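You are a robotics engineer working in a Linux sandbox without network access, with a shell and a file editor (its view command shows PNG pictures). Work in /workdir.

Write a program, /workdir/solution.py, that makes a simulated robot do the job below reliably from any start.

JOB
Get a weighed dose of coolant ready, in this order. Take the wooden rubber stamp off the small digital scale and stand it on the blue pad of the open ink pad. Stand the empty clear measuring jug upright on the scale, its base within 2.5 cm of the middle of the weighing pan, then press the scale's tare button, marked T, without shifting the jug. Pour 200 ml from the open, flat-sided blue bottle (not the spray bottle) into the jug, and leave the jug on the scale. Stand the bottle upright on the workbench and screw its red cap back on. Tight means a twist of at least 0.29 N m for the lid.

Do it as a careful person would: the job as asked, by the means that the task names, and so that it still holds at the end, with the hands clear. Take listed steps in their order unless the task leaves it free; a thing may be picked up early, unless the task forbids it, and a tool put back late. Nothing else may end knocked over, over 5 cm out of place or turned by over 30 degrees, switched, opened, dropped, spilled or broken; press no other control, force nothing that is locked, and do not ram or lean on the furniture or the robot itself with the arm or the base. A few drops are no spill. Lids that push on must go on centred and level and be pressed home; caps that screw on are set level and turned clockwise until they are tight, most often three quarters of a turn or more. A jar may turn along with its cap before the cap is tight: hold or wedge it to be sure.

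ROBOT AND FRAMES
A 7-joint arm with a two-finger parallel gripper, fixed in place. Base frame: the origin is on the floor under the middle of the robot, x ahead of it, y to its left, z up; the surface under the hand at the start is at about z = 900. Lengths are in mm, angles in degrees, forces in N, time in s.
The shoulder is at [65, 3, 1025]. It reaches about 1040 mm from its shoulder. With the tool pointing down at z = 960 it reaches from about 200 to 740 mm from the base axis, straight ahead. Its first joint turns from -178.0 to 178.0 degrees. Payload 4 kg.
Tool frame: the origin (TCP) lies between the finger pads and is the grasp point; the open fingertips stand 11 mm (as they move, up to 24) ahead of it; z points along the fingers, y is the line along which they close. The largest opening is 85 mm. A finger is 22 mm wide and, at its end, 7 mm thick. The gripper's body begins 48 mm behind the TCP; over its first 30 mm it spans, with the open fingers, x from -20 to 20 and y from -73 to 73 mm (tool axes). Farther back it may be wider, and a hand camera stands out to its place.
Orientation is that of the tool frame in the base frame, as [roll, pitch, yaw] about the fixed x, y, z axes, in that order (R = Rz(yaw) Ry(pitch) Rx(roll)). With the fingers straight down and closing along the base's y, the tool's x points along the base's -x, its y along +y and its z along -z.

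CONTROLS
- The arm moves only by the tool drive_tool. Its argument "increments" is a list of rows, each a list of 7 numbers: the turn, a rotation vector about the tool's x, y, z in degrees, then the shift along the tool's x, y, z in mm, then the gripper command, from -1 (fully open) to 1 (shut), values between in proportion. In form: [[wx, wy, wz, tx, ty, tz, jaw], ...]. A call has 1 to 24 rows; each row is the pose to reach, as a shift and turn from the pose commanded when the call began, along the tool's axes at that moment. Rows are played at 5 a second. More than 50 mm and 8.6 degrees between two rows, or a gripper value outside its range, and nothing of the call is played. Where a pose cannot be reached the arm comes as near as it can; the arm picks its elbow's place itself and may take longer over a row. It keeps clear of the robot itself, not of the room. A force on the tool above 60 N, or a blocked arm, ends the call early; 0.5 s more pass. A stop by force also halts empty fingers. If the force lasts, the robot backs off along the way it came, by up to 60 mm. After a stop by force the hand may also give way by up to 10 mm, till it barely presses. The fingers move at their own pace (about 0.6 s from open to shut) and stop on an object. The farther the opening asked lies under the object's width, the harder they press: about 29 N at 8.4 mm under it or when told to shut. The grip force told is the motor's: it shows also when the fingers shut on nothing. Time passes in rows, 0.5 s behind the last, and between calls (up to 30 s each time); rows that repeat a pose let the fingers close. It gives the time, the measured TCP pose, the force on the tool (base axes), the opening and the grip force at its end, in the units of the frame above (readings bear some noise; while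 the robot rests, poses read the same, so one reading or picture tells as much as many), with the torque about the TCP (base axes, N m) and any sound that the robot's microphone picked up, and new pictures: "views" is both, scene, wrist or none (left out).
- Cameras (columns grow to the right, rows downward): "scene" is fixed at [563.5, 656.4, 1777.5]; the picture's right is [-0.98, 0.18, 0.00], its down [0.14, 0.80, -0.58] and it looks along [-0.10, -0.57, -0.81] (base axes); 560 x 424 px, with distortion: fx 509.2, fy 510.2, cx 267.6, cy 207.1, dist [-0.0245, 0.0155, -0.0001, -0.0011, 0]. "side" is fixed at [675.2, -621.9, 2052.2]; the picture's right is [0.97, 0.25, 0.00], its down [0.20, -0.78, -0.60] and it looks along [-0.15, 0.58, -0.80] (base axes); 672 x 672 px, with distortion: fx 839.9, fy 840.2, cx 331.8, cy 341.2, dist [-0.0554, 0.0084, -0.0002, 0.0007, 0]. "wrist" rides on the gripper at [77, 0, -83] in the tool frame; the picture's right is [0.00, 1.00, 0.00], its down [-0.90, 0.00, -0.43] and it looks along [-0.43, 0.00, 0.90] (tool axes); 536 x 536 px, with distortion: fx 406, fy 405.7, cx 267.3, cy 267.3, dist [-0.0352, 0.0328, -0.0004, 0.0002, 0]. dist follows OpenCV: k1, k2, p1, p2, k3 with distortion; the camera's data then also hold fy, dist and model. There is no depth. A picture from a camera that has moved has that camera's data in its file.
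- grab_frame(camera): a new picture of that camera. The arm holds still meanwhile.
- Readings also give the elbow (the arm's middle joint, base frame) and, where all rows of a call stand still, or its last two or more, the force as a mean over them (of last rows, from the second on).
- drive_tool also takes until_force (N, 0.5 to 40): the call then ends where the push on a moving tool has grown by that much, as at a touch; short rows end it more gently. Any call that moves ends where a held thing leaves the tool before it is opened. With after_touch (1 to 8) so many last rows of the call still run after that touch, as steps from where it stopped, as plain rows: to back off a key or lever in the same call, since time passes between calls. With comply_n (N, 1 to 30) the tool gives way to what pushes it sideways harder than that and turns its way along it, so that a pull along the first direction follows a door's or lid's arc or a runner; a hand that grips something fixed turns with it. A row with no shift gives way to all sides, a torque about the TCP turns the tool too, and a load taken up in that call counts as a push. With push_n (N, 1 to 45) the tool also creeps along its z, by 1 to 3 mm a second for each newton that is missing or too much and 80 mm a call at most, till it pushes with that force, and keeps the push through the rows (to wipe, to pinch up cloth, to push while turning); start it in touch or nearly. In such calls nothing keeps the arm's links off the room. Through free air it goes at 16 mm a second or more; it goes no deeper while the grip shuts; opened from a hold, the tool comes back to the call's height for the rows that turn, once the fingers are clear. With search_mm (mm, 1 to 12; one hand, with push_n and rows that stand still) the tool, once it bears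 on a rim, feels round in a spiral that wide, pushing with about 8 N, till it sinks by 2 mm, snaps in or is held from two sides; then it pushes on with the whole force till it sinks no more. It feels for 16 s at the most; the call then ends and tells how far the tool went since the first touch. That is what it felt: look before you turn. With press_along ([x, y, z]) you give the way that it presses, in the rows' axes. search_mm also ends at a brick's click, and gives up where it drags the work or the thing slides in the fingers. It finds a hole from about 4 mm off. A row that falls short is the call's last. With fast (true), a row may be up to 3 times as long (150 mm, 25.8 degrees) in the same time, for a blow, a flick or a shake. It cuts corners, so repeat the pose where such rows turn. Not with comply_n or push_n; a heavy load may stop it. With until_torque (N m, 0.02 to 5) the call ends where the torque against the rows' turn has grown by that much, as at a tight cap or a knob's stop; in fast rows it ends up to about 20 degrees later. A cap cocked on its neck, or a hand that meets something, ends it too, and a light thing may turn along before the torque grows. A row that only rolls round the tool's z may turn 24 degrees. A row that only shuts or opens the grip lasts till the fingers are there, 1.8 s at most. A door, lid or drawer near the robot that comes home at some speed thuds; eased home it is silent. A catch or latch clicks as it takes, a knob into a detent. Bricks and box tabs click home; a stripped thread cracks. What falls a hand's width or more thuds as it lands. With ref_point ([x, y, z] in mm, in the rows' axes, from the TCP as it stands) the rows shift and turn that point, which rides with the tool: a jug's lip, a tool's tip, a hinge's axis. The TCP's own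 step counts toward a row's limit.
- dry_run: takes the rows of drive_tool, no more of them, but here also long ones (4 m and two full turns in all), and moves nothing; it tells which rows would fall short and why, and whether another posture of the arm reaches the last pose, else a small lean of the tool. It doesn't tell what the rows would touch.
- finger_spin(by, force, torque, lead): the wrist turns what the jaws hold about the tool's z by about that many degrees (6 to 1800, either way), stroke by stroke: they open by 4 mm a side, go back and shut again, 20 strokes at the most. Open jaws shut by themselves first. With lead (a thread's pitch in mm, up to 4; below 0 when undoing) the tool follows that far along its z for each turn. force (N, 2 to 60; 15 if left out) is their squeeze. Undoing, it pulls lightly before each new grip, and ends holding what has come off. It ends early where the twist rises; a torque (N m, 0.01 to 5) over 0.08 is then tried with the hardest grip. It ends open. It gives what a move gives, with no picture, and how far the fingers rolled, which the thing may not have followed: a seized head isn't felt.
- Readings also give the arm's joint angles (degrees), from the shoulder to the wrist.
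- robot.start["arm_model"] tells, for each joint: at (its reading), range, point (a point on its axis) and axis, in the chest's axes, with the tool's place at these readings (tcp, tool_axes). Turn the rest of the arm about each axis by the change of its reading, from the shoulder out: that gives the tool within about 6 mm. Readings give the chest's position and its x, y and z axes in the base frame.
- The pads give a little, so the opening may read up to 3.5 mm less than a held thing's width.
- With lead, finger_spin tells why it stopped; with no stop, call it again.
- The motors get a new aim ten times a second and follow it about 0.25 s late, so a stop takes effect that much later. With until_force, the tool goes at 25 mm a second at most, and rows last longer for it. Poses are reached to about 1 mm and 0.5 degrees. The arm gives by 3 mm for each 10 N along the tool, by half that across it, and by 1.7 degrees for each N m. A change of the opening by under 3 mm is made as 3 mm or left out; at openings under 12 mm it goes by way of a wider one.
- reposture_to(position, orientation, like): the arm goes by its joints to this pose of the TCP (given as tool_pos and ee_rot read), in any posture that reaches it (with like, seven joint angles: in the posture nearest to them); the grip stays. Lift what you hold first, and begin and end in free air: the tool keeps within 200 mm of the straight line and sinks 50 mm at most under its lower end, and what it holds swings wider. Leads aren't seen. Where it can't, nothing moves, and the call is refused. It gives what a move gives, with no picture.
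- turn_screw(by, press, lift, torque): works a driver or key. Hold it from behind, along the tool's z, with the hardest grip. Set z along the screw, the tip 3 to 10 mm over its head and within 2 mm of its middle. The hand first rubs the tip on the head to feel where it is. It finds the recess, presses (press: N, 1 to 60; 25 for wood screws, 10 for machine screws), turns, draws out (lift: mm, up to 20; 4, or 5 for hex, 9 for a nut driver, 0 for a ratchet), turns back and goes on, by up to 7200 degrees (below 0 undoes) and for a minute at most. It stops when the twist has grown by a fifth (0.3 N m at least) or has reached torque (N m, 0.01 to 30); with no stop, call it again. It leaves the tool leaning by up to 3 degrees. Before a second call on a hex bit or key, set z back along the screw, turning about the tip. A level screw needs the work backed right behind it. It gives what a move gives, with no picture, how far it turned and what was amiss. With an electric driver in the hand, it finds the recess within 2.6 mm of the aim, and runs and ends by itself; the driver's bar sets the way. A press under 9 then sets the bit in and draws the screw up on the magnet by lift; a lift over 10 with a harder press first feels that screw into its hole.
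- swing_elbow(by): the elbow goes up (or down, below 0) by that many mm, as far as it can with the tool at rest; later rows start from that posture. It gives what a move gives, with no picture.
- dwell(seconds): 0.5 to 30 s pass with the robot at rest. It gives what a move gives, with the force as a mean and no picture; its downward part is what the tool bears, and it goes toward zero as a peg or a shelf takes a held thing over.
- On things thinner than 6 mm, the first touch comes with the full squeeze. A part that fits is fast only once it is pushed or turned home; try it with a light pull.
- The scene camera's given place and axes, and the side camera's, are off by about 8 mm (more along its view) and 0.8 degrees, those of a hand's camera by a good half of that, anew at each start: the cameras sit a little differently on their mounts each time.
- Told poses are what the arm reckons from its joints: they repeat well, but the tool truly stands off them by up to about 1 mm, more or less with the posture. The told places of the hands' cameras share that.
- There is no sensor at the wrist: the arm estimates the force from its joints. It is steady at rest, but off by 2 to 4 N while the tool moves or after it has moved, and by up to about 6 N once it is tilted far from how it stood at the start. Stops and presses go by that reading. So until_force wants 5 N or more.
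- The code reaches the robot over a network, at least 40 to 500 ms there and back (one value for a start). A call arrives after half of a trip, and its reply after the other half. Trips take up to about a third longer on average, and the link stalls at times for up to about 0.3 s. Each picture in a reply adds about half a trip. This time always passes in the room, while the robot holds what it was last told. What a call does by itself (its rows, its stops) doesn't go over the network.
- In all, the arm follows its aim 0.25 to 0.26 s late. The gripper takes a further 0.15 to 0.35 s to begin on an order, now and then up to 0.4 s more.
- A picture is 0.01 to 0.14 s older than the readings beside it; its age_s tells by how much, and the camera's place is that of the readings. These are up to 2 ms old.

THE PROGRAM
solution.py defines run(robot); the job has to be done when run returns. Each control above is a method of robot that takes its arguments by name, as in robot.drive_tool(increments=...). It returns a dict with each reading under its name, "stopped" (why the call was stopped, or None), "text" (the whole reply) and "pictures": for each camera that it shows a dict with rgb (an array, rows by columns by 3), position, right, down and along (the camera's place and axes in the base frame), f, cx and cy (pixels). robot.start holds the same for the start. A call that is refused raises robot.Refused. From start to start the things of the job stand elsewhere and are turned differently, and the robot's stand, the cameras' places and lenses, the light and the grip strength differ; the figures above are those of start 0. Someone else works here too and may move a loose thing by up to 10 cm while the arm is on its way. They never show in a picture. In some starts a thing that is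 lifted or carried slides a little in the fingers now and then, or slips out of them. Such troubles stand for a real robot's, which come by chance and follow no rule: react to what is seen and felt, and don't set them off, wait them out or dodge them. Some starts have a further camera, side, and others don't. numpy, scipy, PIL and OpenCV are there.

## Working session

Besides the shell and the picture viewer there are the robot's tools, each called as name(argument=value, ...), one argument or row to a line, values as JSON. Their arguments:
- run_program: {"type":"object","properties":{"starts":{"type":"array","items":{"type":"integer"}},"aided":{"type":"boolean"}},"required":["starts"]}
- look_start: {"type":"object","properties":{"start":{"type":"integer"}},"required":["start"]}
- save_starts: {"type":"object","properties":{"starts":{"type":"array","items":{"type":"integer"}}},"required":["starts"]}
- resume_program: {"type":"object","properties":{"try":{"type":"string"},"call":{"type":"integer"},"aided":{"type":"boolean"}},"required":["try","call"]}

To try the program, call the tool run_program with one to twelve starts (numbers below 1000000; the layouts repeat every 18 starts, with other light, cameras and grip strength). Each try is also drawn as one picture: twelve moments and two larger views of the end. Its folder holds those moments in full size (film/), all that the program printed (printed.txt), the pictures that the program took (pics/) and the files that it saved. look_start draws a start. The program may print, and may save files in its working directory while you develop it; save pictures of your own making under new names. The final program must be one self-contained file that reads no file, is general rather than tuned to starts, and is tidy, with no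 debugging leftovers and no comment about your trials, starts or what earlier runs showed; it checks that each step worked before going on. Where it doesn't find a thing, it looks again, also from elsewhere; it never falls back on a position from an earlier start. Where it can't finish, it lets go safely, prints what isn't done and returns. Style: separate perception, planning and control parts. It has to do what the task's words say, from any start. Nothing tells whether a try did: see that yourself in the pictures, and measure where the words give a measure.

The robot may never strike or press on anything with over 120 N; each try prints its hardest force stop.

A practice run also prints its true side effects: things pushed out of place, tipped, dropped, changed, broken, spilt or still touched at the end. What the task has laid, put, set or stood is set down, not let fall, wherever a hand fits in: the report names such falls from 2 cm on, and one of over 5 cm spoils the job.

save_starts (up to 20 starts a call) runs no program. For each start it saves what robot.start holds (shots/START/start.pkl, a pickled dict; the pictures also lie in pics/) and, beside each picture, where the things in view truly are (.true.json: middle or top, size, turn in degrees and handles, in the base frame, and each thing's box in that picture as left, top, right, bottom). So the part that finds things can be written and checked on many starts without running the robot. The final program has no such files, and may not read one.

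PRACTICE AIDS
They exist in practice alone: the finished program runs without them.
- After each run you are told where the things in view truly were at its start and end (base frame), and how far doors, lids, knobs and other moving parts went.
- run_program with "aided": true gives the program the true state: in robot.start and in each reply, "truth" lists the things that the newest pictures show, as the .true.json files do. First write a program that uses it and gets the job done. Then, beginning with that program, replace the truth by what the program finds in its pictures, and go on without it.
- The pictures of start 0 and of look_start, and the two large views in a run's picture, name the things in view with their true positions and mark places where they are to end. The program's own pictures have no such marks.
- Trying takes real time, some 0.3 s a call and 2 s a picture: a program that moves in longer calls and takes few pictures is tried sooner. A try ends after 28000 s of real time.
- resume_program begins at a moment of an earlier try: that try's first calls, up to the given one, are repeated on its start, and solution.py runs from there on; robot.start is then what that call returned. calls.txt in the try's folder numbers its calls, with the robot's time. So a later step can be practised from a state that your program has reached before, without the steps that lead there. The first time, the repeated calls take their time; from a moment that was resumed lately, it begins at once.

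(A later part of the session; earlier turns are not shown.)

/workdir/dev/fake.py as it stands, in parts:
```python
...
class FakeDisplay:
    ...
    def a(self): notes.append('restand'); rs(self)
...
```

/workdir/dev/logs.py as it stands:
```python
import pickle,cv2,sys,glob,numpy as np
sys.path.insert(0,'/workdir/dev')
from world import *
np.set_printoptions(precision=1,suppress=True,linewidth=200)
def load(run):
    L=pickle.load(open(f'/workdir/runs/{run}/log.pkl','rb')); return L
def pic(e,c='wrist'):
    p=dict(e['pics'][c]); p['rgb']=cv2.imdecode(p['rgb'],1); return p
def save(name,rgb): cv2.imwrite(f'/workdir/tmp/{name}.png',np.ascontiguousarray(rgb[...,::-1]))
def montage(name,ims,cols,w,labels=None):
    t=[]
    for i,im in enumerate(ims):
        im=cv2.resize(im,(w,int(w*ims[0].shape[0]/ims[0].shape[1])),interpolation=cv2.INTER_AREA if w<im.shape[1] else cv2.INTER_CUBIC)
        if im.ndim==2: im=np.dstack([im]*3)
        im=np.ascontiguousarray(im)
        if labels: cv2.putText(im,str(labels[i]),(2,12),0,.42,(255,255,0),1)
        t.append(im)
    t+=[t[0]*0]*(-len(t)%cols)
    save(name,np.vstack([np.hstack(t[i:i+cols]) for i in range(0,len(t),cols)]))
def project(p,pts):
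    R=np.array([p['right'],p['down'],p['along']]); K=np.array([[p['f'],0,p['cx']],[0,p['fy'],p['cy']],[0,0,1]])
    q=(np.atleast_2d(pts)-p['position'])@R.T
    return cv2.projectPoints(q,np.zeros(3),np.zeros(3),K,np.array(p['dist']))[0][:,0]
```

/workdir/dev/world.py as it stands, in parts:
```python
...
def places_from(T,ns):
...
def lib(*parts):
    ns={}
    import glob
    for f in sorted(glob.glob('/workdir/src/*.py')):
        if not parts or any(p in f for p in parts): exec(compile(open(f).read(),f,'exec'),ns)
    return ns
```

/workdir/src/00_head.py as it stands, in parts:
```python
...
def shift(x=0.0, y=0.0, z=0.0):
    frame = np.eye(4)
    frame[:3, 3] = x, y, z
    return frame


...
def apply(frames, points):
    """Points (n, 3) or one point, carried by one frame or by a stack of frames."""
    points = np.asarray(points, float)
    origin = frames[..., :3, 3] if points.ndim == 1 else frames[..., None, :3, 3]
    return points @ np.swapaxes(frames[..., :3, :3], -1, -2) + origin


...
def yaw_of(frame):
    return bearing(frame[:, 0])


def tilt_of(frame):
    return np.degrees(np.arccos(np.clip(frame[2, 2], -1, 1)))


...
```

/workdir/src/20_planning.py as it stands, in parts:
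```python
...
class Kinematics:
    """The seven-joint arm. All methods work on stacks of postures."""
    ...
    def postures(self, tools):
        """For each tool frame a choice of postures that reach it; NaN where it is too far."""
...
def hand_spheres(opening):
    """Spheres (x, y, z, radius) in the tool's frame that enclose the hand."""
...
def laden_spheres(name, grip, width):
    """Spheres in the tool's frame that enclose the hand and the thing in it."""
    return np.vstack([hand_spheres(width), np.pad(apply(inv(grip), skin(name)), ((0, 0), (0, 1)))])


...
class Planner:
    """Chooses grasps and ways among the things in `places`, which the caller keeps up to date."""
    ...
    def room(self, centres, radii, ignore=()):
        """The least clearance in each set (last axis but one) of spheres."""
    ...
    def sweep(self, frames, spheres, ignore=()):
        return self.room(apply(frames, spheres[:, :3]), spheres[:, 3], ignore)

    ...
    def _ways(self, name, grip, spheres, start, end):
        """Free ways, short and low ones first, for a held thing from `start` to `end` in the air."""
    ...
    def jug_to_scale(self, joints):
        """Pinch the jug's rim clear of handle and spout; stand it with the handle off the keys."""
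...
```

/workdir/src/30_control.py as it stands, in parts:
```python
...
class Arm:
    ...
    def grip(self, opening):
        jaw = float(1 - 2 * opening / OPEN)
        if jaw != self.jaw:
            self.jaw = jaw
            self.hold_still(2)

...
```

run_program(
  starts=[20,22,23,24,25,26,27,29,31,33,34,46],
  aided=true,
)

```text
start 20: the program ran to its end; ended at 148 s after 62 calls; force stops 0; side effects: none; picture: runs/020_start20/film.png
truly, at the start (base frame, mm): rubber stamp middle [208.0, -378.0, 957.0], turned -45.0 degrees; ink top [478.0, -458.0, 914.0], turned -8.0 degrees; measuring jug middle [684.0, -275.0, 972.0], turned -45.0 degrees; bench scale pan top [208.0, -378.0, 918.0], turned -135.0 degrees; bench scale tare button middle [96.0, -343.0, 919.0], slid to -0.0 (shut 0.0, open 2.0); coolant bottle middle [287.0, -205.0, 1011.0], turned 65.0 degrees; workbench top top [372.0, -471.0, 900.0], turned -135.0 degrees; bench scale middle [195.0, -365.0, 909.0], turned -135.0 degrees; lid middle [389.0, -78.0, 911.0], turned -45.0 degrees; ink pad middle [483.0, -422.0, 908.0], turned -8.0 degrees
truly, at the end (base frame, mm): rubber stamp middle [481.0, -460.0, 953.0], turned -3.0 degrees; ink top [478.0, -458.0, 914.0], turned -8.0 degrees; measuring jug middle [738.0, -230.0, 972.0], turned -47.0 degrees; bench scale pan top [208.0, -378.0, 918.0], turned -135.0 degrees; bench scale tare button middle [96.0, -343.0, 919.0], slid to -0.0 (shut 0.0, open 2.0); coolant bottle middle [287.0, -205.0, 1011.0], turned 65.0 degrees; workbench top top [372.0, -471.0, 900.0], turned -135.0 degrees; folder clamp middle [676.0, -153.0, 1064.0], turned to 80.0 degrees (shut 0.0, open 80.0); ink pad middle [483.0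, -422.0, 908.0], turned -8.0 degrees; folder bending handle middle [528.0, -5.0, 962.0], turned to -0.0 degrees (shut 0.0, open 100.0); lid middle [389.0, -78.0, 911.0], turned -45.0 degrees; bench scale middle [195.0, -365.0, 909.0], turned -135.0 degrees
truly, parts that move: bench scale tare button slides from 0 (shut) to 2 (open) mm: -0 at the start, -0 to -0 on the way, -0 at the end; press lever turns from 0 (shut) to 80 (open) degrees: -0 at the start, -0 to -0 on the way, -0 at the end; press ram slides from 0 (shut) to 69 (open) mm: 0 at the start, 0 to 0 on the way, 0 at the end; folder bending handle turns from 0 (shut) to 100 (open) degrees: -0 at the start, -0 to -0 on the way, -0 at the end; folder clamp turns from 0 (shut) to 80 (open) degrees: 80 at the start, 80 to 80 on the way, 80 at the end; middle workbench drawer slides from 0 (shut) to 445 (open) mm: 0 at the start, 0 to 0 on the way, 0 at the end; degreaser bottle trigger turns from 0 (shut) to 20 (open) degrees: -0 at the start, -0 to -0 on the way, -0 at the end; middle right parts cabinet drawer slides from 0 (shut) to 125 (open) mm: 0 at the start, 0 to 0 on the way, 0 at the end
    51 survey {'scale': 3.1, 'pad': 4.5, 'stamp': 3.0, 'bottle': 3.2, 'cap': 3.6, 'jug': 4.0, 'folder': [-134.0, 493.0], 'spray': [404.0, -156.0]} mount [  3.6  -0.3 -13.6]
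Setback: not where it was: the jug.
    147 locate jug moved 73 error [4.2 3.8 0. ] tilt 0
Setback: the jug is out of reach.
Setback: the jug is out of reach.
Setback: the jug is out of reach.
Setback: the jug is out of reach.
Setback: the jug is out of reach.
Not done: stand the jug on the scale.
Not done: tare the scale.
Not done: pour the dose and stand the bottle on the bench.
Not done: screw the cap on.
Not done: tighten the cap.
Not done: check the result.
calls 63 pictures 27 clock 147.3 real 332 cpu 35

start 22: the program ran to its end; ended at 416 s after 231 calls; force stops 0; side effects: none; picture: runs/020_start22/film.png
truly, at the start (base frame, mm): rubber stamp middle [660.0, -4.0, 957.0], turned 45.0 degrees; ink top [838.0, 250.0, 914.0], turned -180.0 degrees; measuring jug middle [686.0, 425.0, 972.0], turned 45.0 degrees; bench scale pan top [660.0, -4.0, 918.0], turned -45.0 degrees; bench scale tare button middle [626.0, -117.0, 919.0], slid to -0.0 (shut 0.0, open 2.0); coolant bottle middle [548.0, 231.0, 1011.0], turned 152.0 degrees; workbench top top [754.0, 160.0, 900.0], turned -45.0 degrees
truly, at the end (base frame, mm): rubber stamp middle [839.0, 250.0, 953.0], turned 0.0 degrees; ink top [838.0, 250.0, 914.0], turned -180.0 degrees; measuring jug middle [670.0, 7.0, 990.0], turned 51.0 degrees; bench scale pan top [660.0, -4.0, 918.0], turned -45.0 degrees; bench scale tare button middle [626.0, -117.0, 919.0], slid to -0.0 (shut 0.0, open 2.0); coolant bottle middle [523.0, 231.0, 1011.0], turned 70.0 degrees; workbench top top [754.0, 160.0, 900.0], turned -45.0 degrees
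truly, parts that move: bench scale tare button slides from 0 (shut) to 2 (open) mm: -0 at the start, -0 to 1.4 on the way, -0 at the end; press lever turns from 0 (shut) to 80 (open) degrees: -0 at the start, -0 to -0 on the way, -0 at the end; press ram slides from 0 (shut) to 69 (open) mm: 0 at the start, 0 to 0 on the way, 0 at the end; folder clamp turns from 0 (shut) to 80 (open) degrees: 80 at the start, 80 to 80 on the way, 80 at the end; folder bending handle turns from 0 (shut) to 100 (open) degrees: -0 at the start, -0 to -0 on the way, -0 at the end; top right parts cabinet drawer slides from 0 (shut) to 125 (open) mm: 0 at the start, 0 to 0 on the way, 0 at the end; middle right parts cabinet drawer slides from 0 (shut) to 125 (open) mm: 0 at the start, 0 to 0 on the way, 0 at the end; bottom right parts cabinet drawer slides from 0 (shut) to 125 (open) mm: 0 at the start, 0 to 0 on the way, 0 at the end
    55 survey {'scale': 2.7, 'pad': 1.3, 'stamp': 2.3, 'bottle': 1.5, 'cap': 1.6, 'jug': 3.0, 'folder': [-135.0, 492.0]} mount [ 3.4  0.9 -4.4]
    254 squeeze 43.5 onset 72.5(72)=11 last 194 195 200 202 197 197 197 fallbacks 0 of 41
The scale shows 197 g.
    395 dabs 1 turns 257-(257) 261+(6) 261+(7) 261+(7)
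calls 229 pictures 92 clock 415.4 real 2660 cpu 40

start 23: the program ran to its end; ended at 419 s after 223 calls; force stops 0; side effects: none; picture: runs/020_start23/film.png
truly, at the start (base frame, mm): rubber stamp middle [364.0, -520.0, 957.0], turned 0.0 degrees; ink top [769.0, -438.0, 914.0], turned -156.0 degrees; measuring jug middle [679.0, -257.0, 972.0], turned 0.0 degrees; bench scale pan top [364.0, -520.0, 918.0], turned -90.0 degrees; bench scale tare button middle [260.0, -575.0, 919.0], slid to -0.0 (shut 0.0, open 2.0); coolant bottle middle [348.0, -336.0, 1011.0], turned 25.0 degrees; workbench top top [546.0, -470.0, 900.0], turned -90.0 degrees; lid middle [280.0, -180.0, 911.0], turned 0.0 degrees; folder bending handle middle [327.0, -30.0, 962.0], turned to -0.0 degrees (shut 0.0, open 100.0); bench scale middle [346.0, -520.0, 909.0], turned -90.0 degrees; folder clamp middle [537.0, -30.0, 1064.0], turned to 80.0 degrees (shut 0.0, open 80.0)
truly, at the end (base frame, mm): rubber stamp middle [772.0, -436.0, 953.0], turned 23.0 degrees; ink top [769.0, -438.0, 914.0], turned -156.0 degrees; measuring jug middle [379.0, -517.0, 990.0], turned 4.0 degrees; bench scale tare button middle [260.0, -575.0, 919.0], slid to -0.0 (shut 0.0, open 2.0); coolant bottle middle [347.0, -336.0, 1011.0], turned 7.0 degrees; workbench top top [546.0, -470.0, 900.0], turned -90.0 degrees; press lever middle [351.0, 265.0, 1243.0], turned to -0.0 degrees (shut 0.0, open 80.0); press ram middle [316.0, 310.0, 1127.0], slid to 0.0 (shut 0.0, open 69.0); marking die middle [316.0, 310.0, 1020.0], slid to -0.0 (shut 0.0, open 12.0)
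truly, parts that move: bench scale tare button slides from 0 (shut) to 2 (open) mm: -0 at the start, -0 to 1.5 on the way, -0 at the end; folder bending handle turns from 0 (shut) to 100 (open) degrees: -0 at the start, -0 to -0 on the way, -0 at the end; folder clamp turns from 0 (shut) to 80 (open) degrees: 80 at the start, 80 to 80 on the way, 80 at the end; press lever turns from 0 (shut) to 80 (open) degrees: -0 at the start, -0 to -0 on the way, -0 at the end; press ram slides from 0 (shut) to 69 (open) mm: 0 at the start, 0 to 0 on the way, 0 at the end; middle workbench drawer slides from 0 (shut) to 445 (open) mm: 0 at the start, 0 to 0 on the way, 0 at the end; degreaser bottle trigger turns from 0 (shut) to 20 (open) degrees: -0 at the start, -0 to -0 on the way, -0 at the end; top right parts cabinet drawer slides from 0 (shut) to 125 (open) mm: 0 at the start, 0 to 0 on the way, 0 at the end
    54 survey {'scale': 0.7, 'pad': 2.1, 'stamp': 1.1, 'bottle': 0.5, 'cap': 1.5, 'jug': 1.7, 'folder': [-136.0, 491.0]} mount [ 3.3 -4.  -3.7]
    232 squeeze 38.2 onset 2.5(73)=26 last 198 201 205 208 203 203 203 fallbacks 0 of 39
The scale shows 203 g.
    398 dabs 11 turns 256-(260) 262+(5) 263+(2) 263+(2)
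calls 223 pictures 87 clock 418.5 real 2721 cpu 44

start 24: the program ran to its end; ended at 455 s after 280 calls; force stops 0; side effects: none; picture: runs/020_start24/film.png
truly, at the start (base frame, mm): rubber stamp middle [660.0, -75.0, 957.0], turned 45.0 degrees; ink top [848.0, 102.0, 914.0], turned 85.0 degrees; measuring jug middle [587.0, 239.0, 972.0], turned 45.0 degrees; bench scale pan top [660.0, -75.0, 918.0], turned -45.0 degrees; bench scale tare button middle [626.0, -187.0, 919.0], slid to -0.0 (shut 0.0, open 2.0); coolant bottle middle [525.0, 25.0, 1011.0], turned 163.0 degrees; workbench top top [754.0, 89.0, 900.0], turned -45.0 degrees; lid middle [361.0, 106.0, 911.0], turned 45.0 degrees; folder bending handle middle [288.0, 245.0, 962.0], turned to -0.0 degrees (shut 0.0, open 100.0); bench scale middle [648.0, -88.0, 909.0], turned -45.0 degrees
truly, at the end (base frame, mm): rubber stamp middle [847.0, 102.0, 953.0], turned 85.0 degrees; ink top [848.0, 102.0, 914.0], turned 85.0 degrees; measuring jug middle [671.0, -73.0, 990.0], turned 9.0 degrees; bench scale pan top [660.0, -75.0, 918.0], turned -45.0 degrees; bench scale tare button middle [626.0, -187.0, 919.0], slid to -0.0 (shut 0.0, open 2.0); coolant bottle middle [532.0, 68.0, 1011.0], turned -138.0 degrees; workbench top top [754.0, 89.0, 900.0], turned -45.0 degrees
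truly, parts that move: bench scale tare button slides from 0 (shut) to 2 (open) mm: -0 at the start, -0 to 1.5 on the way, -0 at the end; folder bending handle turns from 0 (shut) to 100 (open) degrees: -0 at the start, -0 to -0 on the way, -0 at the end; folder clamp turns from 0 (shut) to 80 (open) degrees: 80 at the start, 80 to 80 on the way, 80 at the end; press lever turns from 0 (shut) to 80 (open) degrees: -0 at the start, -0 to -0 on the way, -0 at the end; press ram slides from 0 (shut) to 69 (open) mm: 0 at the start, 0 to 0 on the way, 0 at the end; middle workbench drawer slides from 0 (shut) to 445 (open) mm: 0 at the start, 0 to 0 on the way, 0 at the end; degreaser bottle trigger turns from 0 (shut) to 20 (open) degrees: -0 at the start, -0 to -0 on the way, -0 at the end; top right parts cabinet drawer slides from 0 (shut) to 125 (open) mm: 0 at the start, 0 to 0 on the way, 0 at the end
    47 survey {'scale': 0.9, 'pad': 0.9, 'stamp': 0.8, 'bottle': 1.1, 'cap': 2.6, 'jug': 1.1, 'folder': [-136.0, 492.0]} mount [-1.4  2.2 -4.2]
Setback: not where it was: the jug.
    106 locate jug moved 75 error [-0.1  0.3  0. ] tilt 0
    282 squeeze 37.2 onset 74.0(72)=2 last 194 198 209 213 207 207 207 fallbacks 0 of 68
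The scale shows 207 g.
Setback: not where it was: the bottle.
    324 locate bottle moved 18 error [-1.5  0.2  0. ] tilt 0
    434 dabs 6 turns 256-(258) 260+(2) 261+(2) 261+(14)
calls 279 pictures 123 clock 454.9 real 3117 cpu 46

start 25: the program ran to its end; ended at 383 s after 228 calls; force stops 0; side effects: none; picture: runs/020_start25/film.png
truly, at the start (base frame, mm): rubber stamp middle [314.0, 80.0, 957.0], turned 0.0 degrees; ink top [651.0, 118.0, 914.0], turned 58.0 degrees; measuring jug middle [650.0, 515.0, 972.0], turned 0.0 degrees; bench scale pan top [314.0, 80.0, 918.0], turned -90.0 degrees; bench scale tare button middle [210.0, 25.0, 919.0], slid to -0.0 (shut 0.0, open 2.0); coolant bottle middle [316.0, 380.0, 1011.0], turned 72.0 degrees; workbench top top [496.0, 130.0, 900.0], turned -90.0 degrees; bench scale middle [296.0, 80.0, 909.0], turned -90.0 degrees; sponge middle [596.0, -70.0, 916.0]; sanding block middle [476.0, -230.0, 915.0], turned 80.0 degrees; thick steel plate middle [276.0, -210.0, 901.0], turned 91.0 degrees; degreaser bottle trigger middle [755.0, -60.0, 1080.0], turned to -0.0 degrees (shut 0.0, open 20.0); degreaser bottle middle [726.0, -70.0, 1012.0], turned -160.0 degrees
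truly, at the end (base frame, mm): rubber stamp middle [654.0, 118.0, 953.0], turned 67.0 degrees; ink top [651.0, 118.0, 914.0], turned 58.0 degrees; measuring jug middle [330.0, 80.0, 990.0], turned -2.0 degrees; bench scale pan top [314.0, 80.0, 918.0], turned -90.0 degrees; bench scale tare button middle [210.0, 25.0, 919.0], slid to -0.0 (shut 0.0, open 2.0); coolant bottle middle [338.0, 356.0, 1011.0], turned 100.0 degrees; workbench top top [496.0, 130.0, 900.0], turned -90.0 degrees
truly, parts that move: bench scale tare button slides from 0 (shut) to 2 (open) mm: -0 at the start, -0 to 1.7 on the way, -0 at the end; degreaser bottle trigger turns from 0 (shut) to 20 (open) degrees: -0 at the start, -0 to -0 on the way, -0 at the end; folder bending handle turns from 0 (shut) to 100 (open) degrees: -0 at the start, -0 to -0 on the way, -0 at the end; folder clamp turns from 0 (shut) to 80 (open) degrees: 80 at the start, 80 to 80 on the way, 80 at the end; top right parts cabinet drawer slides from 0 (shut) to 125 (open) mm: 0 at the start, 0 to 0 on the way, 0 at the end; middle right parts cabinet drawer slides from 0 (shut) to 125 (open) mm: 0 at the start, 0 to 0 on the way, 0 at the end; bottom right parts cabinet drawer slides from 0 (shut) to 125 (open) mm: 0 at the start, 0 to 0 on the way, 0 at the end; middle middle parts cabinet drawer slides from 0 (shut) to 125 (open) mm: 0 at the start, 0 to 0 on the way, 0 at the end
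    55 survey {'scale': 1.9, 'pad': 1.8, 'stamp': 2.1, 'bottle': 1.7, 'cap': 1.7, 'jug': 1.0, 'folder': [-133.0, 492.0]} mount [-0.4  0.1  1.1]
    242 squeeze 43.9 onset 72.5(72)=18 last 198 199 204 208 203 203 203 fallbacks 0 of 42
The scale shows 203 g.
    366 dabs 1 turns 258-(262) 264+(14) 264+(21) 268+(6)
calls 229 pictures 93 clock 383.3 real 2615 cpu 40

start 26: the program ran to its end; ended at 447 s after 263 calls; force stops 0; side effects: none; picture: runs/020_start26/film.png
truly, at the start (base frame, mm): rubber stamp middle [660.0, -75.0, 957.0], turned 45.0 degrees; ink top [845.0, 191.0, 914.0], turned 178.0 degrees; measuring jug middle [716.0, 324.0, 972.0], turned 45.0 degrees; bench scale pan top [660.0, -75.0, 918.0], turned -45.0 degrees; bench scale tare button middle [626.0, -188.0, 919.0], slid to -0.0 (shut 0.0, open 2.0); coolant bottle middle [505.0, 130.0, 1011.0], turned -84.0 degrees; workbench top top [754.0, 89.0, 900.0], turned -45.0 degrees; press lever middle [96.0, 471.0, 1243.0], turned to -0.0 degrees (shut 0.0, open 80.0); folder clamp middle [436.0, 393.0, 1064.0], turned to 80.0 degrees (shut 0.0, open 80.0); folder bending handle middle [288.0, 245.0, 962.0], turned to -0.0 degrees (shut 0.0, open 100.0); press ram middle [40.0, 478.0, 1127.0], slid to 0.0 (shut 0.0, open 69.0); lid middle [361.0, 106.0, 911.0], turned 45.0 degrees; marking die middle [40.0, 478.0, 1020.0], slid to -0.0 (shut 0.0, open 12.0)
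truly, at the end (base frame, mm): rubber stamp middle [847.0, 192.0, 953.0], turned -3.0 degrees; ink top [845.0, 191.0, 914.0], turned 178.0 degrees; measuring jug middle [667.0, -66.0, 990.0], turned 44.0 degrees; bench scale pan top [660.0, -75.0, 918.0], turned -45.0 degrees; bench scale tare button middle [626.0, -188.0, 919.0], slid to -0.0 (shut 0.0, open 2.0); coolant bottle middle [512.0, 129.0, 1011.0], turned -128.0 degrees; workbench top top [754.0, 89.0, 900.0], turned -45.0 degrees
truly, parts that move: bench scale tare button slides from 0 (shut) to 2 (open) mm: -0 at the start, -0 to 1.5 on the way, -0 at the end; press lever turns from 0 (shut) to 80 (open) degrees: -0 at the start, -0 to -0 on the way, -0 at the end; folder clamp turns from 0 (shut) to 80 (open) degrees: 80 at the start, 80 to 80 on the way, 80 at the end; folder bending handle turns from 0 (shut) to 100 (open) degrees: -0 at the start, -0 to -0 on the way, -0 at the end; press ram slides from 0 (shut) to 69 (open) mm: 0 at the start, 0 to 0 on the way, 0 at the end; marking die slides from 0 (shut) to 12 (open) mm: -0 at the start, -0 to -0 on the way, -0 at the end; middle workbench drawer slides from 0 (shut) to 445 (open) mm: 0 at the start, 0 to 0 on the way, 0 at the end; degreaser bottle trigger turns from 0 (shut) to 20 (open) degrees: -0 at the start, -0 to -0 on the way, -0 at the end
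    81 locate cap moved 974 error [-3.6 -1.1  0. ] tilt 0
    81 survey {'scale': 2.6, 'pad': 4.0, 'stamp': 2.6, 'bottle': 2.6, 'jug': 5.5, 'folder': [-136.0, 490.0], 'cap': 3.8} mount [ 1.1 -3.2  3.3]
    255 squeeze 26.1 onset 72.5(72)=12 last 195 199 202 204 198 198 198 fallbacks 0 of 40
The scale shows 198 g.
    384 dabs 6 turns 247-(260) 263-(47)
Setback: the arm fell short of its way.
    427 dabs 6 turns 247-(260) 263-(47) 264+(1) 263+(2) 264+(6)
calls 264 pictures 99 clock 446.9 real 2612 cpu 38

start 27: the program ran to its end; ended at 442 s after 230 calls; force stops 0; side effects: none; picture: runs/020_start27/film.png
truly, at the start (base frame, mm): rubber stamp middle [378.0, 208.0, 957.0], turned 45.0 degrees; ink top [470.0, 430.0, 914.0], turned 20.0 degrees; measuring jug middle [310.0, 727.0, 972.0], turned 45.0 degrees; bench scale pan top [378.0, 208.0, 918.0], turned -45.0 degrees; bench scale tare button middle [343.0, 95.0, 919.0], slid to -0.0 (shut 0.0, open 2.0); coolant bottle middle [240.0, 286.0, 1011.0], turned 56.0 degrees; workbench top top [471.0, 372.0, 900.0], turned -45.0 degrees; lid middle [78.0, 389.0, 911.0], turned 45.0 degrees; folder bending handle middle [5.0, 528.0, 962.0], turned to -0.0 degrees (shut 0.0, open 100.0); folder clamp middle [153.0, 676.0, 1064.0], turned to 80.0 degrees (shut 0.0, open 80.0); bench scale middle [365.0, 195.0, 909.0], turned -45.0 degrees
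truly, at the end (base frame, mm): rubber stamp middle [471.0, 430.0, 953.0], turned 19.0 degrees; ink top [470.0, 430.0, 914.0], turned 20.0 degrees; measuring jug middle [389.0, 217.0, 990.0], turned 44.0 degrees; bench scale pan top [378.0, 208.0, 918.0], turned -45.0 degrees; bench scale tare button middle [343.0, 95.0, 919.0], slid to -0.0 (shut 0.0, open 2.0); coolant bottle middle [288.0, 363.0, 1011.0], turned -22.0 degrees; workbench top top [471.0, 372.0, 900.0], turned -45.0 degrees
truly, parts that move: bench scale tare button slides from 0 (shut) to 2 (open) mm: -0 at the start, -0 to 1.6 on the way, -0 at the end; folder bending handle turns from 0 (shut) to 100 (open) degrees: -0 at the start, -0 to -0 on the way, -0 at the end; folder clamp turns from 0 (shut) to 80 (open) degrees: 80 at the start, 80 to 80 on the way, 80 at the end; top right parts cabinet drawer slides from 0 (shut) to 125 (open) mm: 0 at the start, 0 to 0 on the way, 0 at the end; middle right parts cabinet drawer slides from 0 (shut) to 125 (open) mm: 0 at the start, 0 to 0 on the way, 0 at the end; bottom right parts cabinet drawer slides from 0 (shut) to 125 (open) mm: 0 at the start, 0 to 0 on the way, 0 at the end
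    55 survey {'scale': 1.6, 'pad': 3.5, 'stamp': 2.4, 'bottle': 1.7, 'cap': 1.5, 'jug': 1.4, 'folder': [-135.0, 491.0], 'spray': [404.0, -155.0]} mount [-1.7  1.7 -9.7]
    266 squeeze 23.1 onset 72.5(71)=7 last 201 202 203 207 201 201 201 fallbacks 0 of 41
The scale shows 201 g.
    419 dabs 5 turns 253-(264) 260+(6) 262+(2) 262+(2)
calls 230 pictures 92 clock 441.6 real 2960 cpu 39

start 29: the program ran to its end; ended at 519 s after 251 calls; force stops 0; side effects: none; picture: runs/020_start29/film.png
truly, at the start (base frame, mm): rubber stamp middle [660.0, -4.0, 957.0], turned 45.0 degrees; ink top [801.0, 204.0, 914.0], turned -105.0 degrees; measuring jug middle [611.0, 296.0, 972.0], turned 45.0 degrees; bench scale pan top [660.0, -4.0, 918.0], turned -45.0 degrees; bench scale tare button middle [626.0, -117.0, 919.0], slid to -0.0 (shut 0.0, open 2.0); coolant bottle middle [511.0, 111.0, 1011.0], turned -10.0 degrees; workbench top top [754.0, 160.0, 900.0], turned -45.0 degrees; lid middle [361.0, 177.0, 911.0], turned 45.0 degrees
truly, at the end (base frame, mm): rubber stamp middle [803.0, 202.0, 953.0], turned 75.0 degrees; ink top [801.0, 204.0, 914.0], turned -105.0 degrees; measuring jug middle [671.0, 2.0, 990.0], turned 44.0 degrees; bench scale tare button middle [626.0, -117.0, 919.0], slid to -0.0 (shut 0.0, open 2.0); coolant bottle middle [512.0, 117.0, 1011.0], turned 16.0 degrees; workbench top top [754.0, 160.0, 900.0], turned -45.0 degrees
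truly, parts that move: bench scale tare button slides from 0 (shut) to 2 (open) mm: -0 at the start, -0 to 1.3 on the way, -0 at the end; press lever turns from 0 (shut) to 80 (open) degrees: -0 at the start, -0 to -0 on the way, -0 at the end; press ram slides from 0 (shut) to 69 (open) mm: 0 at the start, 0 to 0 on the way, 0 at the end; folder clamp turns from 0 (shut) to 80 (open) degrees: 80 at the start, 80 to 80 on the way, 80 at the end; folder bending handle turns from 0 (shut) to 100 (open) degrees: -0 at the start, -0 to -0 on the way, -0 at the end
    52 survey {'scale': 2.0, 'pad': 1.0, 'stamp': 1.6, 'bottle': 1.4, 'cap': 1.6, 'jug': 2.5, 'folder': [-134.0, 491.0]} mount [ 4.1  1.  -3.3]
    283 squeeze 24.6 onset 71.0(71)=11 last 193 198 202 198 198 198 198 fallbacks 0 of 40
The scale shows 198 g.
    494 dabs 2 turns 253-(260) 267-(47) 270-(47) 270+(2) 271+(3) 270+(18)
calls 248 pictures 95 clock 518.4 real 3102 cpu 41

start 31: the program ran to its end; ended at 431 s after 226 calls; force stops 0; side effects: none; picture: runs/020_start31/film.png
truly, at the start (base frame, mm): rubber stamp middle [364.0, 130.0, 957.0], turned 0.0 degrees; ink top [553.0, 191.0, 914.0], turned -136.0 degrees; measuring jug middle [791.0, 291.0, 972.0], turned 0.0 degrees; bench scale pan top [364.0, 130.0, 918.0], turned -90.0 degrees; bench scale tare button middle [260.0, 75.0, 919.0], slid to -0.0 (shut 0.0, open 2.0); coolant bottle middle [467.0, 454.0, 1011.0], turned -2.0 degrees; workbench top top [546.0, 180.0, 900.0], turned -90.0 degrees; bench scale middle [346.0, 130.0, 909.0], turned -90.0 degrees; thick steel plate middle [326.0, -160.0, 901.0], turned 91.0 degrees; ink pad middle [578.0, 165.0, 908.0], turned -136.0 degrees; sanding block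 middle [526.0, -180.0, 915.0], turned 80.0 degrees; sponge middle [646.0, -20.0, 916.0]
truly, at the end (base frame, mm): rubber stamp middle [553.0, 192.0, 953.0], turned 43.0 degrees; ink top [553.0, 191.0, 914.0], turned -136.0 degrees; measuring jug middle [387.0, 127.0, 990.0], turned -4.0 degrees; bench scale pan top [364.0, 130.0, 918.0], turned -90.0 degrees; bench scale tare button middle [260.0, 75.0, 919.0], slid to -0.0 (shut 0.0, open 2.0); coolant bottle middle [391.0, 375.0, 1011.0], turned -34.0 degrees; workbench top top [546.0, 180.0, 900.0], turned -90.0 degrees
truly, parts that move: bench scale tare button slides from 0 (shut) to 2 (open) mm: -0 at the start, -0 to 1.6 on the way, -0 at the end; degreaser bottle trigger turns from 0 (shut) to 20 (open) degrees: -0 at the start, -0 to -0 on the way, -0 at the end; folder bending handle turns from 0 (shut) to 100 (open) degrees: -0 at the start, -0 to -0 on the way, -0 at the end; folder clamp turns from 0 (shut) to 80 (open) degrees: 80 at the start, 80 to 80 on the way, 80 at the end
    64 survey {'scale': 0.4, 'pad': 1.8, 'stamp': 1.0, 'bottle': 1.4, 'cap': 1.0, 'jug': 2.4, 'folder': [-134.0, 493.0], 'spray': [403.0, -156.0]} mount [ 4.   0.6 -6.6]
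    273 squeeze 24.2 onset 71.0(71)=2 last 195 200 206 210 204 204 204 fallbacks 0 of 38
The scale shows 204 g.
    409 dabs 1 turns 253-(257) 264+(10) 265+(6) 265+(6)
calls 227 pictures 89 clock 430.2 real 2749 cpu 42

start 33: the program ran to its end; ended at 382 s after 229 calls; force stops 0; side effects: none; picture: runs/020_start33/film.png
truly, at the start (base frame, mm): rubber stamp middle [625.0, -40.0, 957.0], turned 45.0 degrees; ink top [721.0, 230.0, 914.0], turned 165.0 degrees; measuring jug middle [514.0, 285.0, 972.0], turned 45.0 degrees; bench scale pan top [625.0, -40.0, 918.0], turned -45.0 degrees; bench scale tare button middle [590.0, -152.0, 919.0], slid to -0.0 (shut 0.0, open 2.0); coolant bottle middle [419.0, 102.0, 1011.0], turned 22.0 degrees; workbench top top [718.0, 124.0, 900.0], turned -45.0 degrees; lid middle [325.0, 141.0, 911.0], turned 45.0 degrees; bench scale middle [612.0, -52.0, 909.0], turned -45.0 degrees
truly, at the end (base frame, mm): rubber stamp middle [721.0, 233.0, 953.0], turned -18.0 degrees; ink top [721.0, 230.0, 914.0], turned 165.0 degrees; measuring jug middle [634.0, -30.0, 990.0], turned 46.0 degrees; bench scale pan top [625.0, -40.0, 918.0], turned -45.0 degrees; bench scale tare button middle [590.0, -152.0, 919.0], slid to -0.0 (shut 0.0, open 2.0); coolant bottle middle [444.0, 110.0, 1011.0], turned 71.0 degrees; workbench top top [718.0, 124.0, 900.0], turned -45.0 degrees
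truly, parts that move: bench scale tare button slides from 0 (shut) to 2 (open) mm: -0 at the start, -0 to 1.4 on the way, -0 at the end; folder clamp turns from 0 (shut) to 80 (open) degrees: 80 at the start, 80 to 80 on the way, 80 at the end; press lever turns from 0 (shut) to 80 (open) degrees: -0 at the start, -0 to -0 on the way, -0 at the end; press ram slides from 0 (shut) to 69 (open) mm: 0 at the start, 0 to 0 on the way, 0 at the end; folder bending handle turns from 0 (shut) to 100 (open) degrees: -0 at the start, -0 to -0 on the way, -0 at the end; degreaser bottle trigger turns from 0 (shut) to 20 (open) degrees: -0 at the start, -0 to -0 on the way, -0 at the end
    56 survey {'scale': 2.4, 'pad': 1.4, 'stamp': 1.5, 'bottle': 1.4, 'cap': 0.1, 'jug': 2.2, 'folder': [-135.0, 494.0]} mount [ 4.2 -7.   3.7]
    238 squeeze 33.5 onset 72.5(71)=7 last 197 199 203 201 200 200 200 fallbacks 0 of 46
The scale shows 200 g.
    361 dabs 1 turns 257-(265) 262+(4) 265+(2) 268+(1)
calls 227 pictures 97 clock 381.4 real 2732 cpu 38

start 34: the program ran to its end; ended at 389 s after 221 calls; force stops 0; side effects: none; picture: runs/020_start34/film.png
truly, at the start (base frame, mm): rubber stamp middle [208.0, -378.0, 957.0], turned -45.0 degrees; ink top [415.0, -617.0, 914.0], turned -25.0 degrees; measuring jug middle [720.0, -270.0, 972.0], turned -45.0 degrees; bench scale pan top [208.0, -378.0, 918.0], turned -135.0 degrees; bench scale tare button middle [96.0, -343.0, 919.0], slid to -0.0 (shut 0.0, open 2.0); coolant bottle middle [355.0, -254.0, 1011.0], turned 114.0 degrees; workbench top top [372.0, -471.0, 900.0], turned -135.0 degrees; bench scale middle [195.0, -365.0, 909.0], turned -135.0 degrees; thick steel plate middle [-24.0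, -556.0, 901.0], turned 46.0 degrees
truly, at the end (base frame, mm): rubber stamp middle [415.0, -620.0, 953.0], turned -23.0 degrees; ink top [415.0, -617.0, 914.0], turned -25.0 degrees; measuring jug middle [216.0, -390.0, 990.0], turned -45.0 degrees; bench scale tare button middle [96.0, -343.0, 919.0], slid to -0.0 (shut 0.0, open 2.0); coolant bottle middle [359.0, -254.0, 1011.0], turned 46.0 degrees; workbench top top [372.0, -471.0, 900.0], turned -135.0 degrees
truly, parts that move: bench scale tare button slides from 0 (shut) to 2 (open) mm: -0 at the start, -0 to 1.5 on the way, -0 at the end; press lever turns from 0 (shut) to 80 (open) degrees: -0 at the start, -0 to -0 on the way, -0 at the end; folder bending handle turns from 0 (shut) to 100 (open) degrees: -0 at the start, -0 to -0 on the way, -0 at the end; folder clamp turns from 0 (shut) to 80 (open) degrees: 80 at the start, 80 to 80 on the way, 80 at the end; degreaser bottle trigger turns from 0 (shut) to 20 (open) degrees: -0 at the start, -0 to -0 on the way, -0 at the end; middle workbench drawer slides from 0 (shut) to 445 (open) mm: 0 at the start, 0 to 0 on the way, 0 at the end; top right parts cabinet drawer slides from 0 (shut) to 125 (open) mm: 0 at the start, 0 to 0 on the way, 0 at the end; middle right parts cabinet drawer slides from 0 (shut) to 125 (open) mm: 0 at the start, 0 to 0 on the way, 0 at the end
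    48 survey {'scale': 1.7, 'pad': 5.5, 'stamp': 2.0, 'bottle': 1.5, 'cap': 2.1, 'jug': 3.4, 'folder': [-134.0, 494.0], 'spray': [406.0, -156.0]} mount [-2.  -3.2 -3. ]
    242 squeeze 43.3 onset 71.0(71)=2 last 196 199 203 207 207 207 207 fallbacks 0 of 42
The scale shows 207 g.
    369 dabs 2 turns 257-(265) 263+(8) 263+(16) 264+(2)
calls 222 pictures 93 clock 389.2 real 2669 cpu 38

start 46: the program ran to its end; ended at 435 s after 246 calls; force stops 0; side effects: none; picture: runs/020_start46/film.png
truly, at the start (base frame, mm): rubber stamp middle [378.0, 279.0, 957.0], turned 45.0 degrees; ink top [492.0, 613.0, 914.0], turned 175.0 degrees; measuring jug middle [307.0, 790.0, 972.0], turned 45.0 degrees; bench scale pan top [378.0, 279.0, 918.0], turned -45.0 degrees; bench scale tare button middle [343.0, 166.0, 919.0], slid to -0.0 (shut 0.0, open 2.0); coolant bottle middle [177.0, 496.0, 1011.0], turned 143.0 degrees; workbench top top [471.0, 443.0, 900.0], turned -45.0 degrees; bench scale middle [365.0, 266.0, 909.0], turned -45.0 degrees; lid middle [78.0, 460.0, 911.0], turned 45.0 degrees
truly, at the end (base frame, mm): rubber stamp middle [493.0, 616.0, 953.0], turned -6.0 degrees; ink top [492.0, 613.0, 914.0], turned 175.0 degrees; measuring jug middle [393.0, 292.0, 990.0], turned 41.0 degrees; bench scale tare button middle [343.0, 166.0, 919.0], slid to -0.0 (shut 0.0, open 2.0); coolant bottle middle [272.0, 448.0, 1011.0], turned 153.0 degrees; workbench top top [471.0, 443.0, 900.0], turned -45.0 degrees
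truly, parts that move: bench scale tare button slides from 0 (shut) to 2 (open) mm: -0 at the start, -0 to 1.5 on the way, -0 at the end; folder bending handle turns from 0 (shut) to 100 (open) degrees: -0 at the start, -0 to -0 on the way, -0 at the end; folder clamp turns from 0 (shut) to 80 (open) degrees: 80 at the start, 80 to 80 on the way, 80 at the end; degreaser bottle trigger turns from 0 (shut) to 20 (open) degrees: -0 at the start, -0 to -0 on the way, -0 at the end; top right parts cabinet drawer slides from 0 (shut) to 125 (open) mm: 0 at the start, 0 to 0 on the way, 0 at the end; middle right parts cabinet drawer slides from 0 (shut) to 125 (open) mm: 0 at the start, 0 to 0 on the way, 0 at the end; bottom right parts cabinet drawer slides from 0 (shut) to 125 (open) mm: 0 at the start, 0 to 0 on the way, 0 at the end
    55 survey {'scale': 1.1, 'pad': 1.3, 'stamp': 0.6, 'bottle': 1.6, 'cap': 0.8, 'jug': 0.8, 'folder': [-133.0, 493.0], 'spray': [403.0, -156.0]} mount [-0.4 -3.3  5.7]
Setback: the arm has no free way.
Setback: the arm has no free way.
Setback: the arm has no free way.
Setback: the arm has no free way.
    286 squeeze 26.9 onset 72.5(72)=15 last 196 200 206 211 211 211 211 fallbacks 0 of 45
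The scale shows 211 g.
    414 dabs 1 turns 255-(257) 264+(9) 264+(3) 265+(2)
calls 243 pictures 99 clock 434.7 real 2792 cpu 44
```

```bash
cd /workdir; ls runs/020_start20/film | head -30; cut -c1-200 runs/020_start20/trace.txt | tail -25; python - <<'E'
import sys; sys.path.insert(0,'dev')
from logs import *
L=load('020_start20')
w=[e for e in L if 'wrist' in e['pics']]
montage('m',[pic(e)['rgb'] for e in w[-6:]],3,400,[e['where'][-25:] for e in w[-6:]])
E
```

```text
00_0s.png
01_14s.png
02_19s.png
03_37s.png
04_51s.png
05_77s.png
06_84s.png
07_96s.png
08_108s.png
09_124s.png
10_132s.png
11_148s.png
40 move_jug/transfer/take/come_up/confirm/look       picture wrist
## confirm {'jug': 67.1} {'jug'}
41 recover/go_back/move/drive 106.5 drive_ p[602.6, -293.8, 1136.7] F[-1.8, 1.0, 1.1] Mz0.11 gap 42.0/0.0 q[-30, 25, 0, 63, -4, 68, 0] 
42 locate/visit/travel/follow/repose 108.3 repost p[546.4, -205.9, 1248.0] F[-0.4, -0.2, 1.2] Mz0.1 gap 42.0/0.1 q[-25, 6, -2, 74, 0, 66, 0]  miss 2
43 locate/visit/grip/hold_still 109.9 drive_ p[546.5, -206.3, 1247.8] F[-0.2, -0.3, 0.8] Mz0.11 gap 85.2/0.1 q[-25, 6, -2, 74, 0, 66, 0] 
44 locate/look       picture wrist
45 locate/visit/travel/follow/repose 114.4 repost p[536.8, -278.8, 1247.8] F[0.1, 0.1, 1.1] Mz0.04 gap 85.2/0.0 q[-47, 16, -2, 60, -26, 81, 50]  miss 2
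46 locate/look       picture wrist
47 locate/visit/travel/follow/repose 119.9 repost p[558.5, -184.8, 1248.0] F[-1.2, 0.3, 0.1] Mz0.12 gap 85.2/0.0 q[-14, 7, 0, 72, 12, 68, -20]  miss 0
48 locate/look       picture wrist
49 locate/outlooks/look_round/travel/follow/repose 124.2 repost p[421.7, -133.2, 1436.2] F[-0.9, 0.7, 0.0] Mz0.03 gap 85.2/0.1 q[-19, 5, 2, 31, 0, 112, 0]  miss 2
50 locate/outlooks/look_round/repose 127.1 repost p[205.3, -357.0, 1435.9] F[-1.0, 0.4, -0.4] Mz0.25 gap 85.2/0.0 q[-66, 5, 3, 31, -1, 112, 0]  miss 3
51 locate/outlooks/look_round       picture wrist
52 locate/outlooks/look_round/repose 129.9 repost p[373.1, -225.3, 1435.4] F[-1.4, 1.3, -0.9] Mz0.08 gap 85.2/0.0 q[-35, 5, 0, 31, 0, 112, 0]  miss 1
53 locate/outlooks/look_round       picture wrist
54 locate/outlooks/look_round/repose 132.5 repost p[444.7, -24.6, 1435.5] F[-1.2, 0.7, 0.3] Mz0.04 gap 85.2/0.1 q[-7, 5, -4, 31, 1, 112, -1]  miss 4
55 locate/outlooks/look_round       picture wrist
56 locate/outlooks/look_round/repose 135.1 repost p[399.6, 183.0, 1436.1] F[0.4, 1.3, 0.8] Mz-0.14 gap 85.2/0.0 q[27, 5, -2, 30, 1, 112, 0]  miss 2
57 locate/outlooks/look_round       picture wrist
58 locate/outlooks/look_round/repose 137.8 repost p[251.1, 334.2, 1435.4] F[0.3, 0.3, 2.4] Mz0.1 gap 85.2/0.0 q[56, 5, -5, 31, 1, 112, 0]  miss 5
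59 locate/outlooks/look_round       picture wrist
60 locate/visit/travel/follow/repose 143.9 repost p[515.7, 147.7, 1305.9] F[1.2, 1.5, 3.7] Mz0.13 gap 85.2/0.1 q[0, 10, -3, 56, -24, 93, 42]  miss 0
61 locate/visit/travel/follow/repose 147.3 repost p[524.6, -280.0, 1200.7] F[0.6, 2.8, 3.3] Mz-0.1 gap 85.2/0.1 q[-55, 15, 2, 80, -50, 74, 84]  miss 2
62 locate/look       picture wrist
## locate jug moved 73 error [4.2 3.8 0. ] tilt 0
```

View /workdir/tmp/m.png

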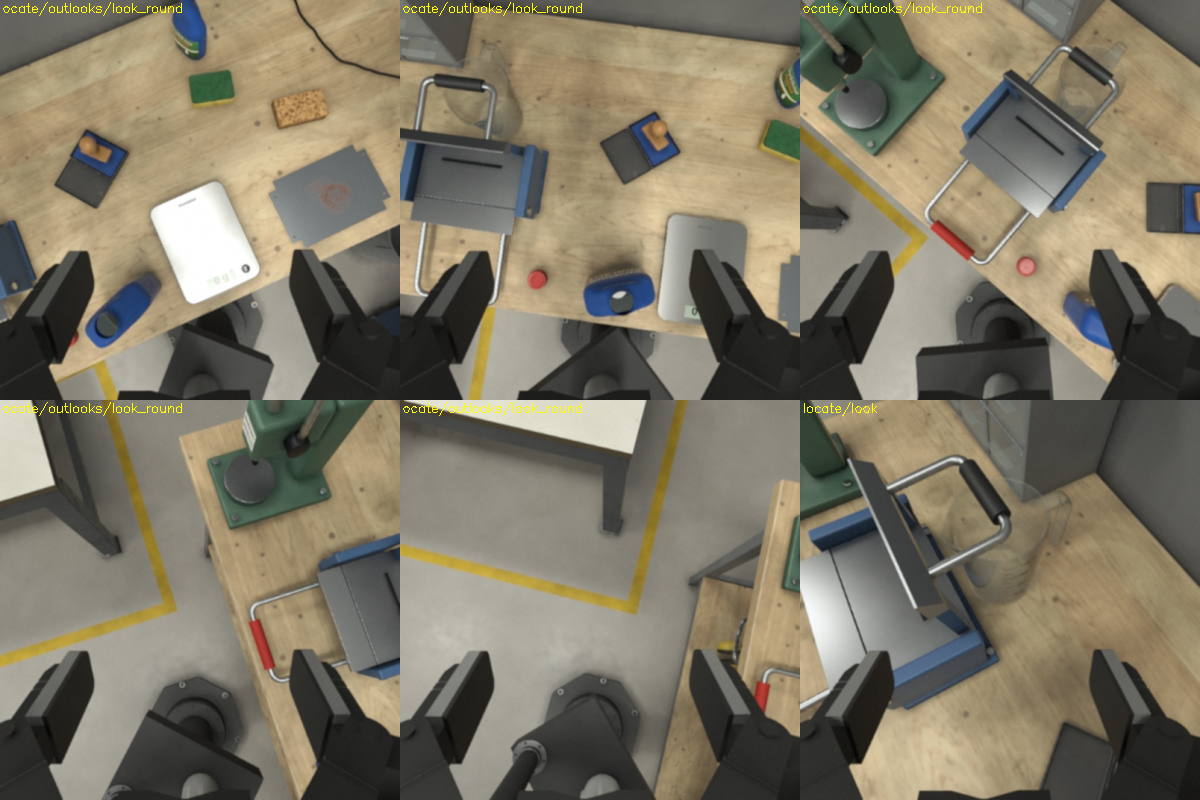

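```bash
cd /workdir; cat dev/rand.py; cat > tmp/t44.py <<'E'
import sys,time; sys.path.insert(0,'/workdir/dev')
from logs import *
ns=lib(); globals().update({k:v for k,v in ns.items() if k not in('load',)}); np.set_printoptions(precision=1)
L=load('020_start20'); e=L[-1]; P=dict(e['places']); T=places_from(e['T'],ns); P['jug']=shift(4,4)@T['jug']
print('jug in folder',apply(inv(P['folder']),P['jug'][:3,3]),yaw_of(inv(P['folder'])@P['jug']),'shoulder in folder',apply(inv(P['folder']),(60,0,1025)))
K=Kinematics([0,0,1025]); pl=Planner(K,P); q=np.array(e['rep']['joint angles'])
pickle.dump((P,q),open('tmp/p20.pkl','wb'))
old=pl._ranked
def r(costs,keys,opening,ignore,least_room=5.):
    slack=K.slack(K.postures(keys)).max(-1); room=pl.sweep(keys,hand_spheres(opening),ignore)
    ok=slack.min(-1)>2; print('options',len(keys),'reach',ok.sum(),'best room among reach',np.sort(room.min(-1)[ok])[-8:],'best room any',np.sort(room.min(-1))[-3:])
    o=old(costs,keys,opening,ignore,least_room); print(len(o)); return o
pl._ranked=r
oc=pl.carry
def c(name,grip,*a):
    x=oc(name,grip,*a); print('  carry',grip[:3,3],tilt_of(grip).round(),x is not None,'ways',len(list(itertools.islice(pl._ways(name,grip,laden_spheres(name,grip,6),a[1],a[2]),6)))); return x
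pl.carry=c
for lw in (0,4):
    pl.leeway=lw; print(pl.jug_to_scale(q) is not None)
w=[e for e in L if 'wrist' in e['pics'] and e['where']=='locate/look']
montage('m',[pic(e)['rgb'] for e in w[:3]],3,400)
E
python tmp/t44.py
```

```text
"""random displacements through the kinematic stand-in: python dev/rand.py first last"""
import sys,io,contextlib; sys.path.insert(0,'/workdir/dev')
import fake; from fake import *
def case(seed):
    rng=np.random.default_rng(seed); n=seed%18; P=full(truth(n),ns)
    P={k:shift(*rng.normal(0,1.5,2))@f for k,f in P.items()}
    name=['jug','bottle','pad','cap','jug','scale'][seed//18%6]
    for _ in range(200):
        d=shift(*rng.uniform(30,100)*turn('z',rng.uniform(0,360))[:3,0]); f=d@P[name]; pts=apply(f,skin(name))
        if Planner(None,P).room(pts,0.,(name,'stamp'))>4 and apply(inv(P['scale']),pts)[:,0].min()>-145:
            P[name]=f
            if name=='scale': P['stamp']=d@P['stamp']
            break
    return n,P,name
if __name__=='__main__':
    bad=0; seeds=range(int(sys.argv[1]),int(sys.argv[2])) if sys.argv[1]!='s' else [int(x) for x in sys.argv[2:]]
    for seed in seeds:
        n,P,name=case(seed); S=shift(-138,490)@inv(P['folder']); where=apply(S,P[name][:3,3])[:2].round(),round(yaw_of(S@P[name])),round(norm(P[name][:2,3]-[60,0])); o=io.StringIO()
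        with contextlib.redirect_stdout(o): go(n,P)
        o=o.getvalue().split('\n'); sb=Counter(l for l in o if 'Setback' in l)
        if sb or fake.F.worst[0]<3: print(seed,n,name,*where,dict(sb),'FAIL'*any('Not done' in l for l in o),fake.F.worst if fake.F.worst[0]<3 else '',flush=True)
jug in folder [396.  -12.3   0. ] -2.534600925347104 shoulder in folder [-235.  -329.3  125. ]
options 720 reach 174 best room among reach [-18.9 -18.9 -18.9 -18.9 -18.7 -18.7 -18.7 -18.7] best room any [6. 6. 6.]
0
False
options 720 reach 174 best room among reach [-18.9 -18.9 -18.9 -18.9 -18.7 -18.7 -18.7 -18.7] best room any [6. 6. 6.]
0
False
```

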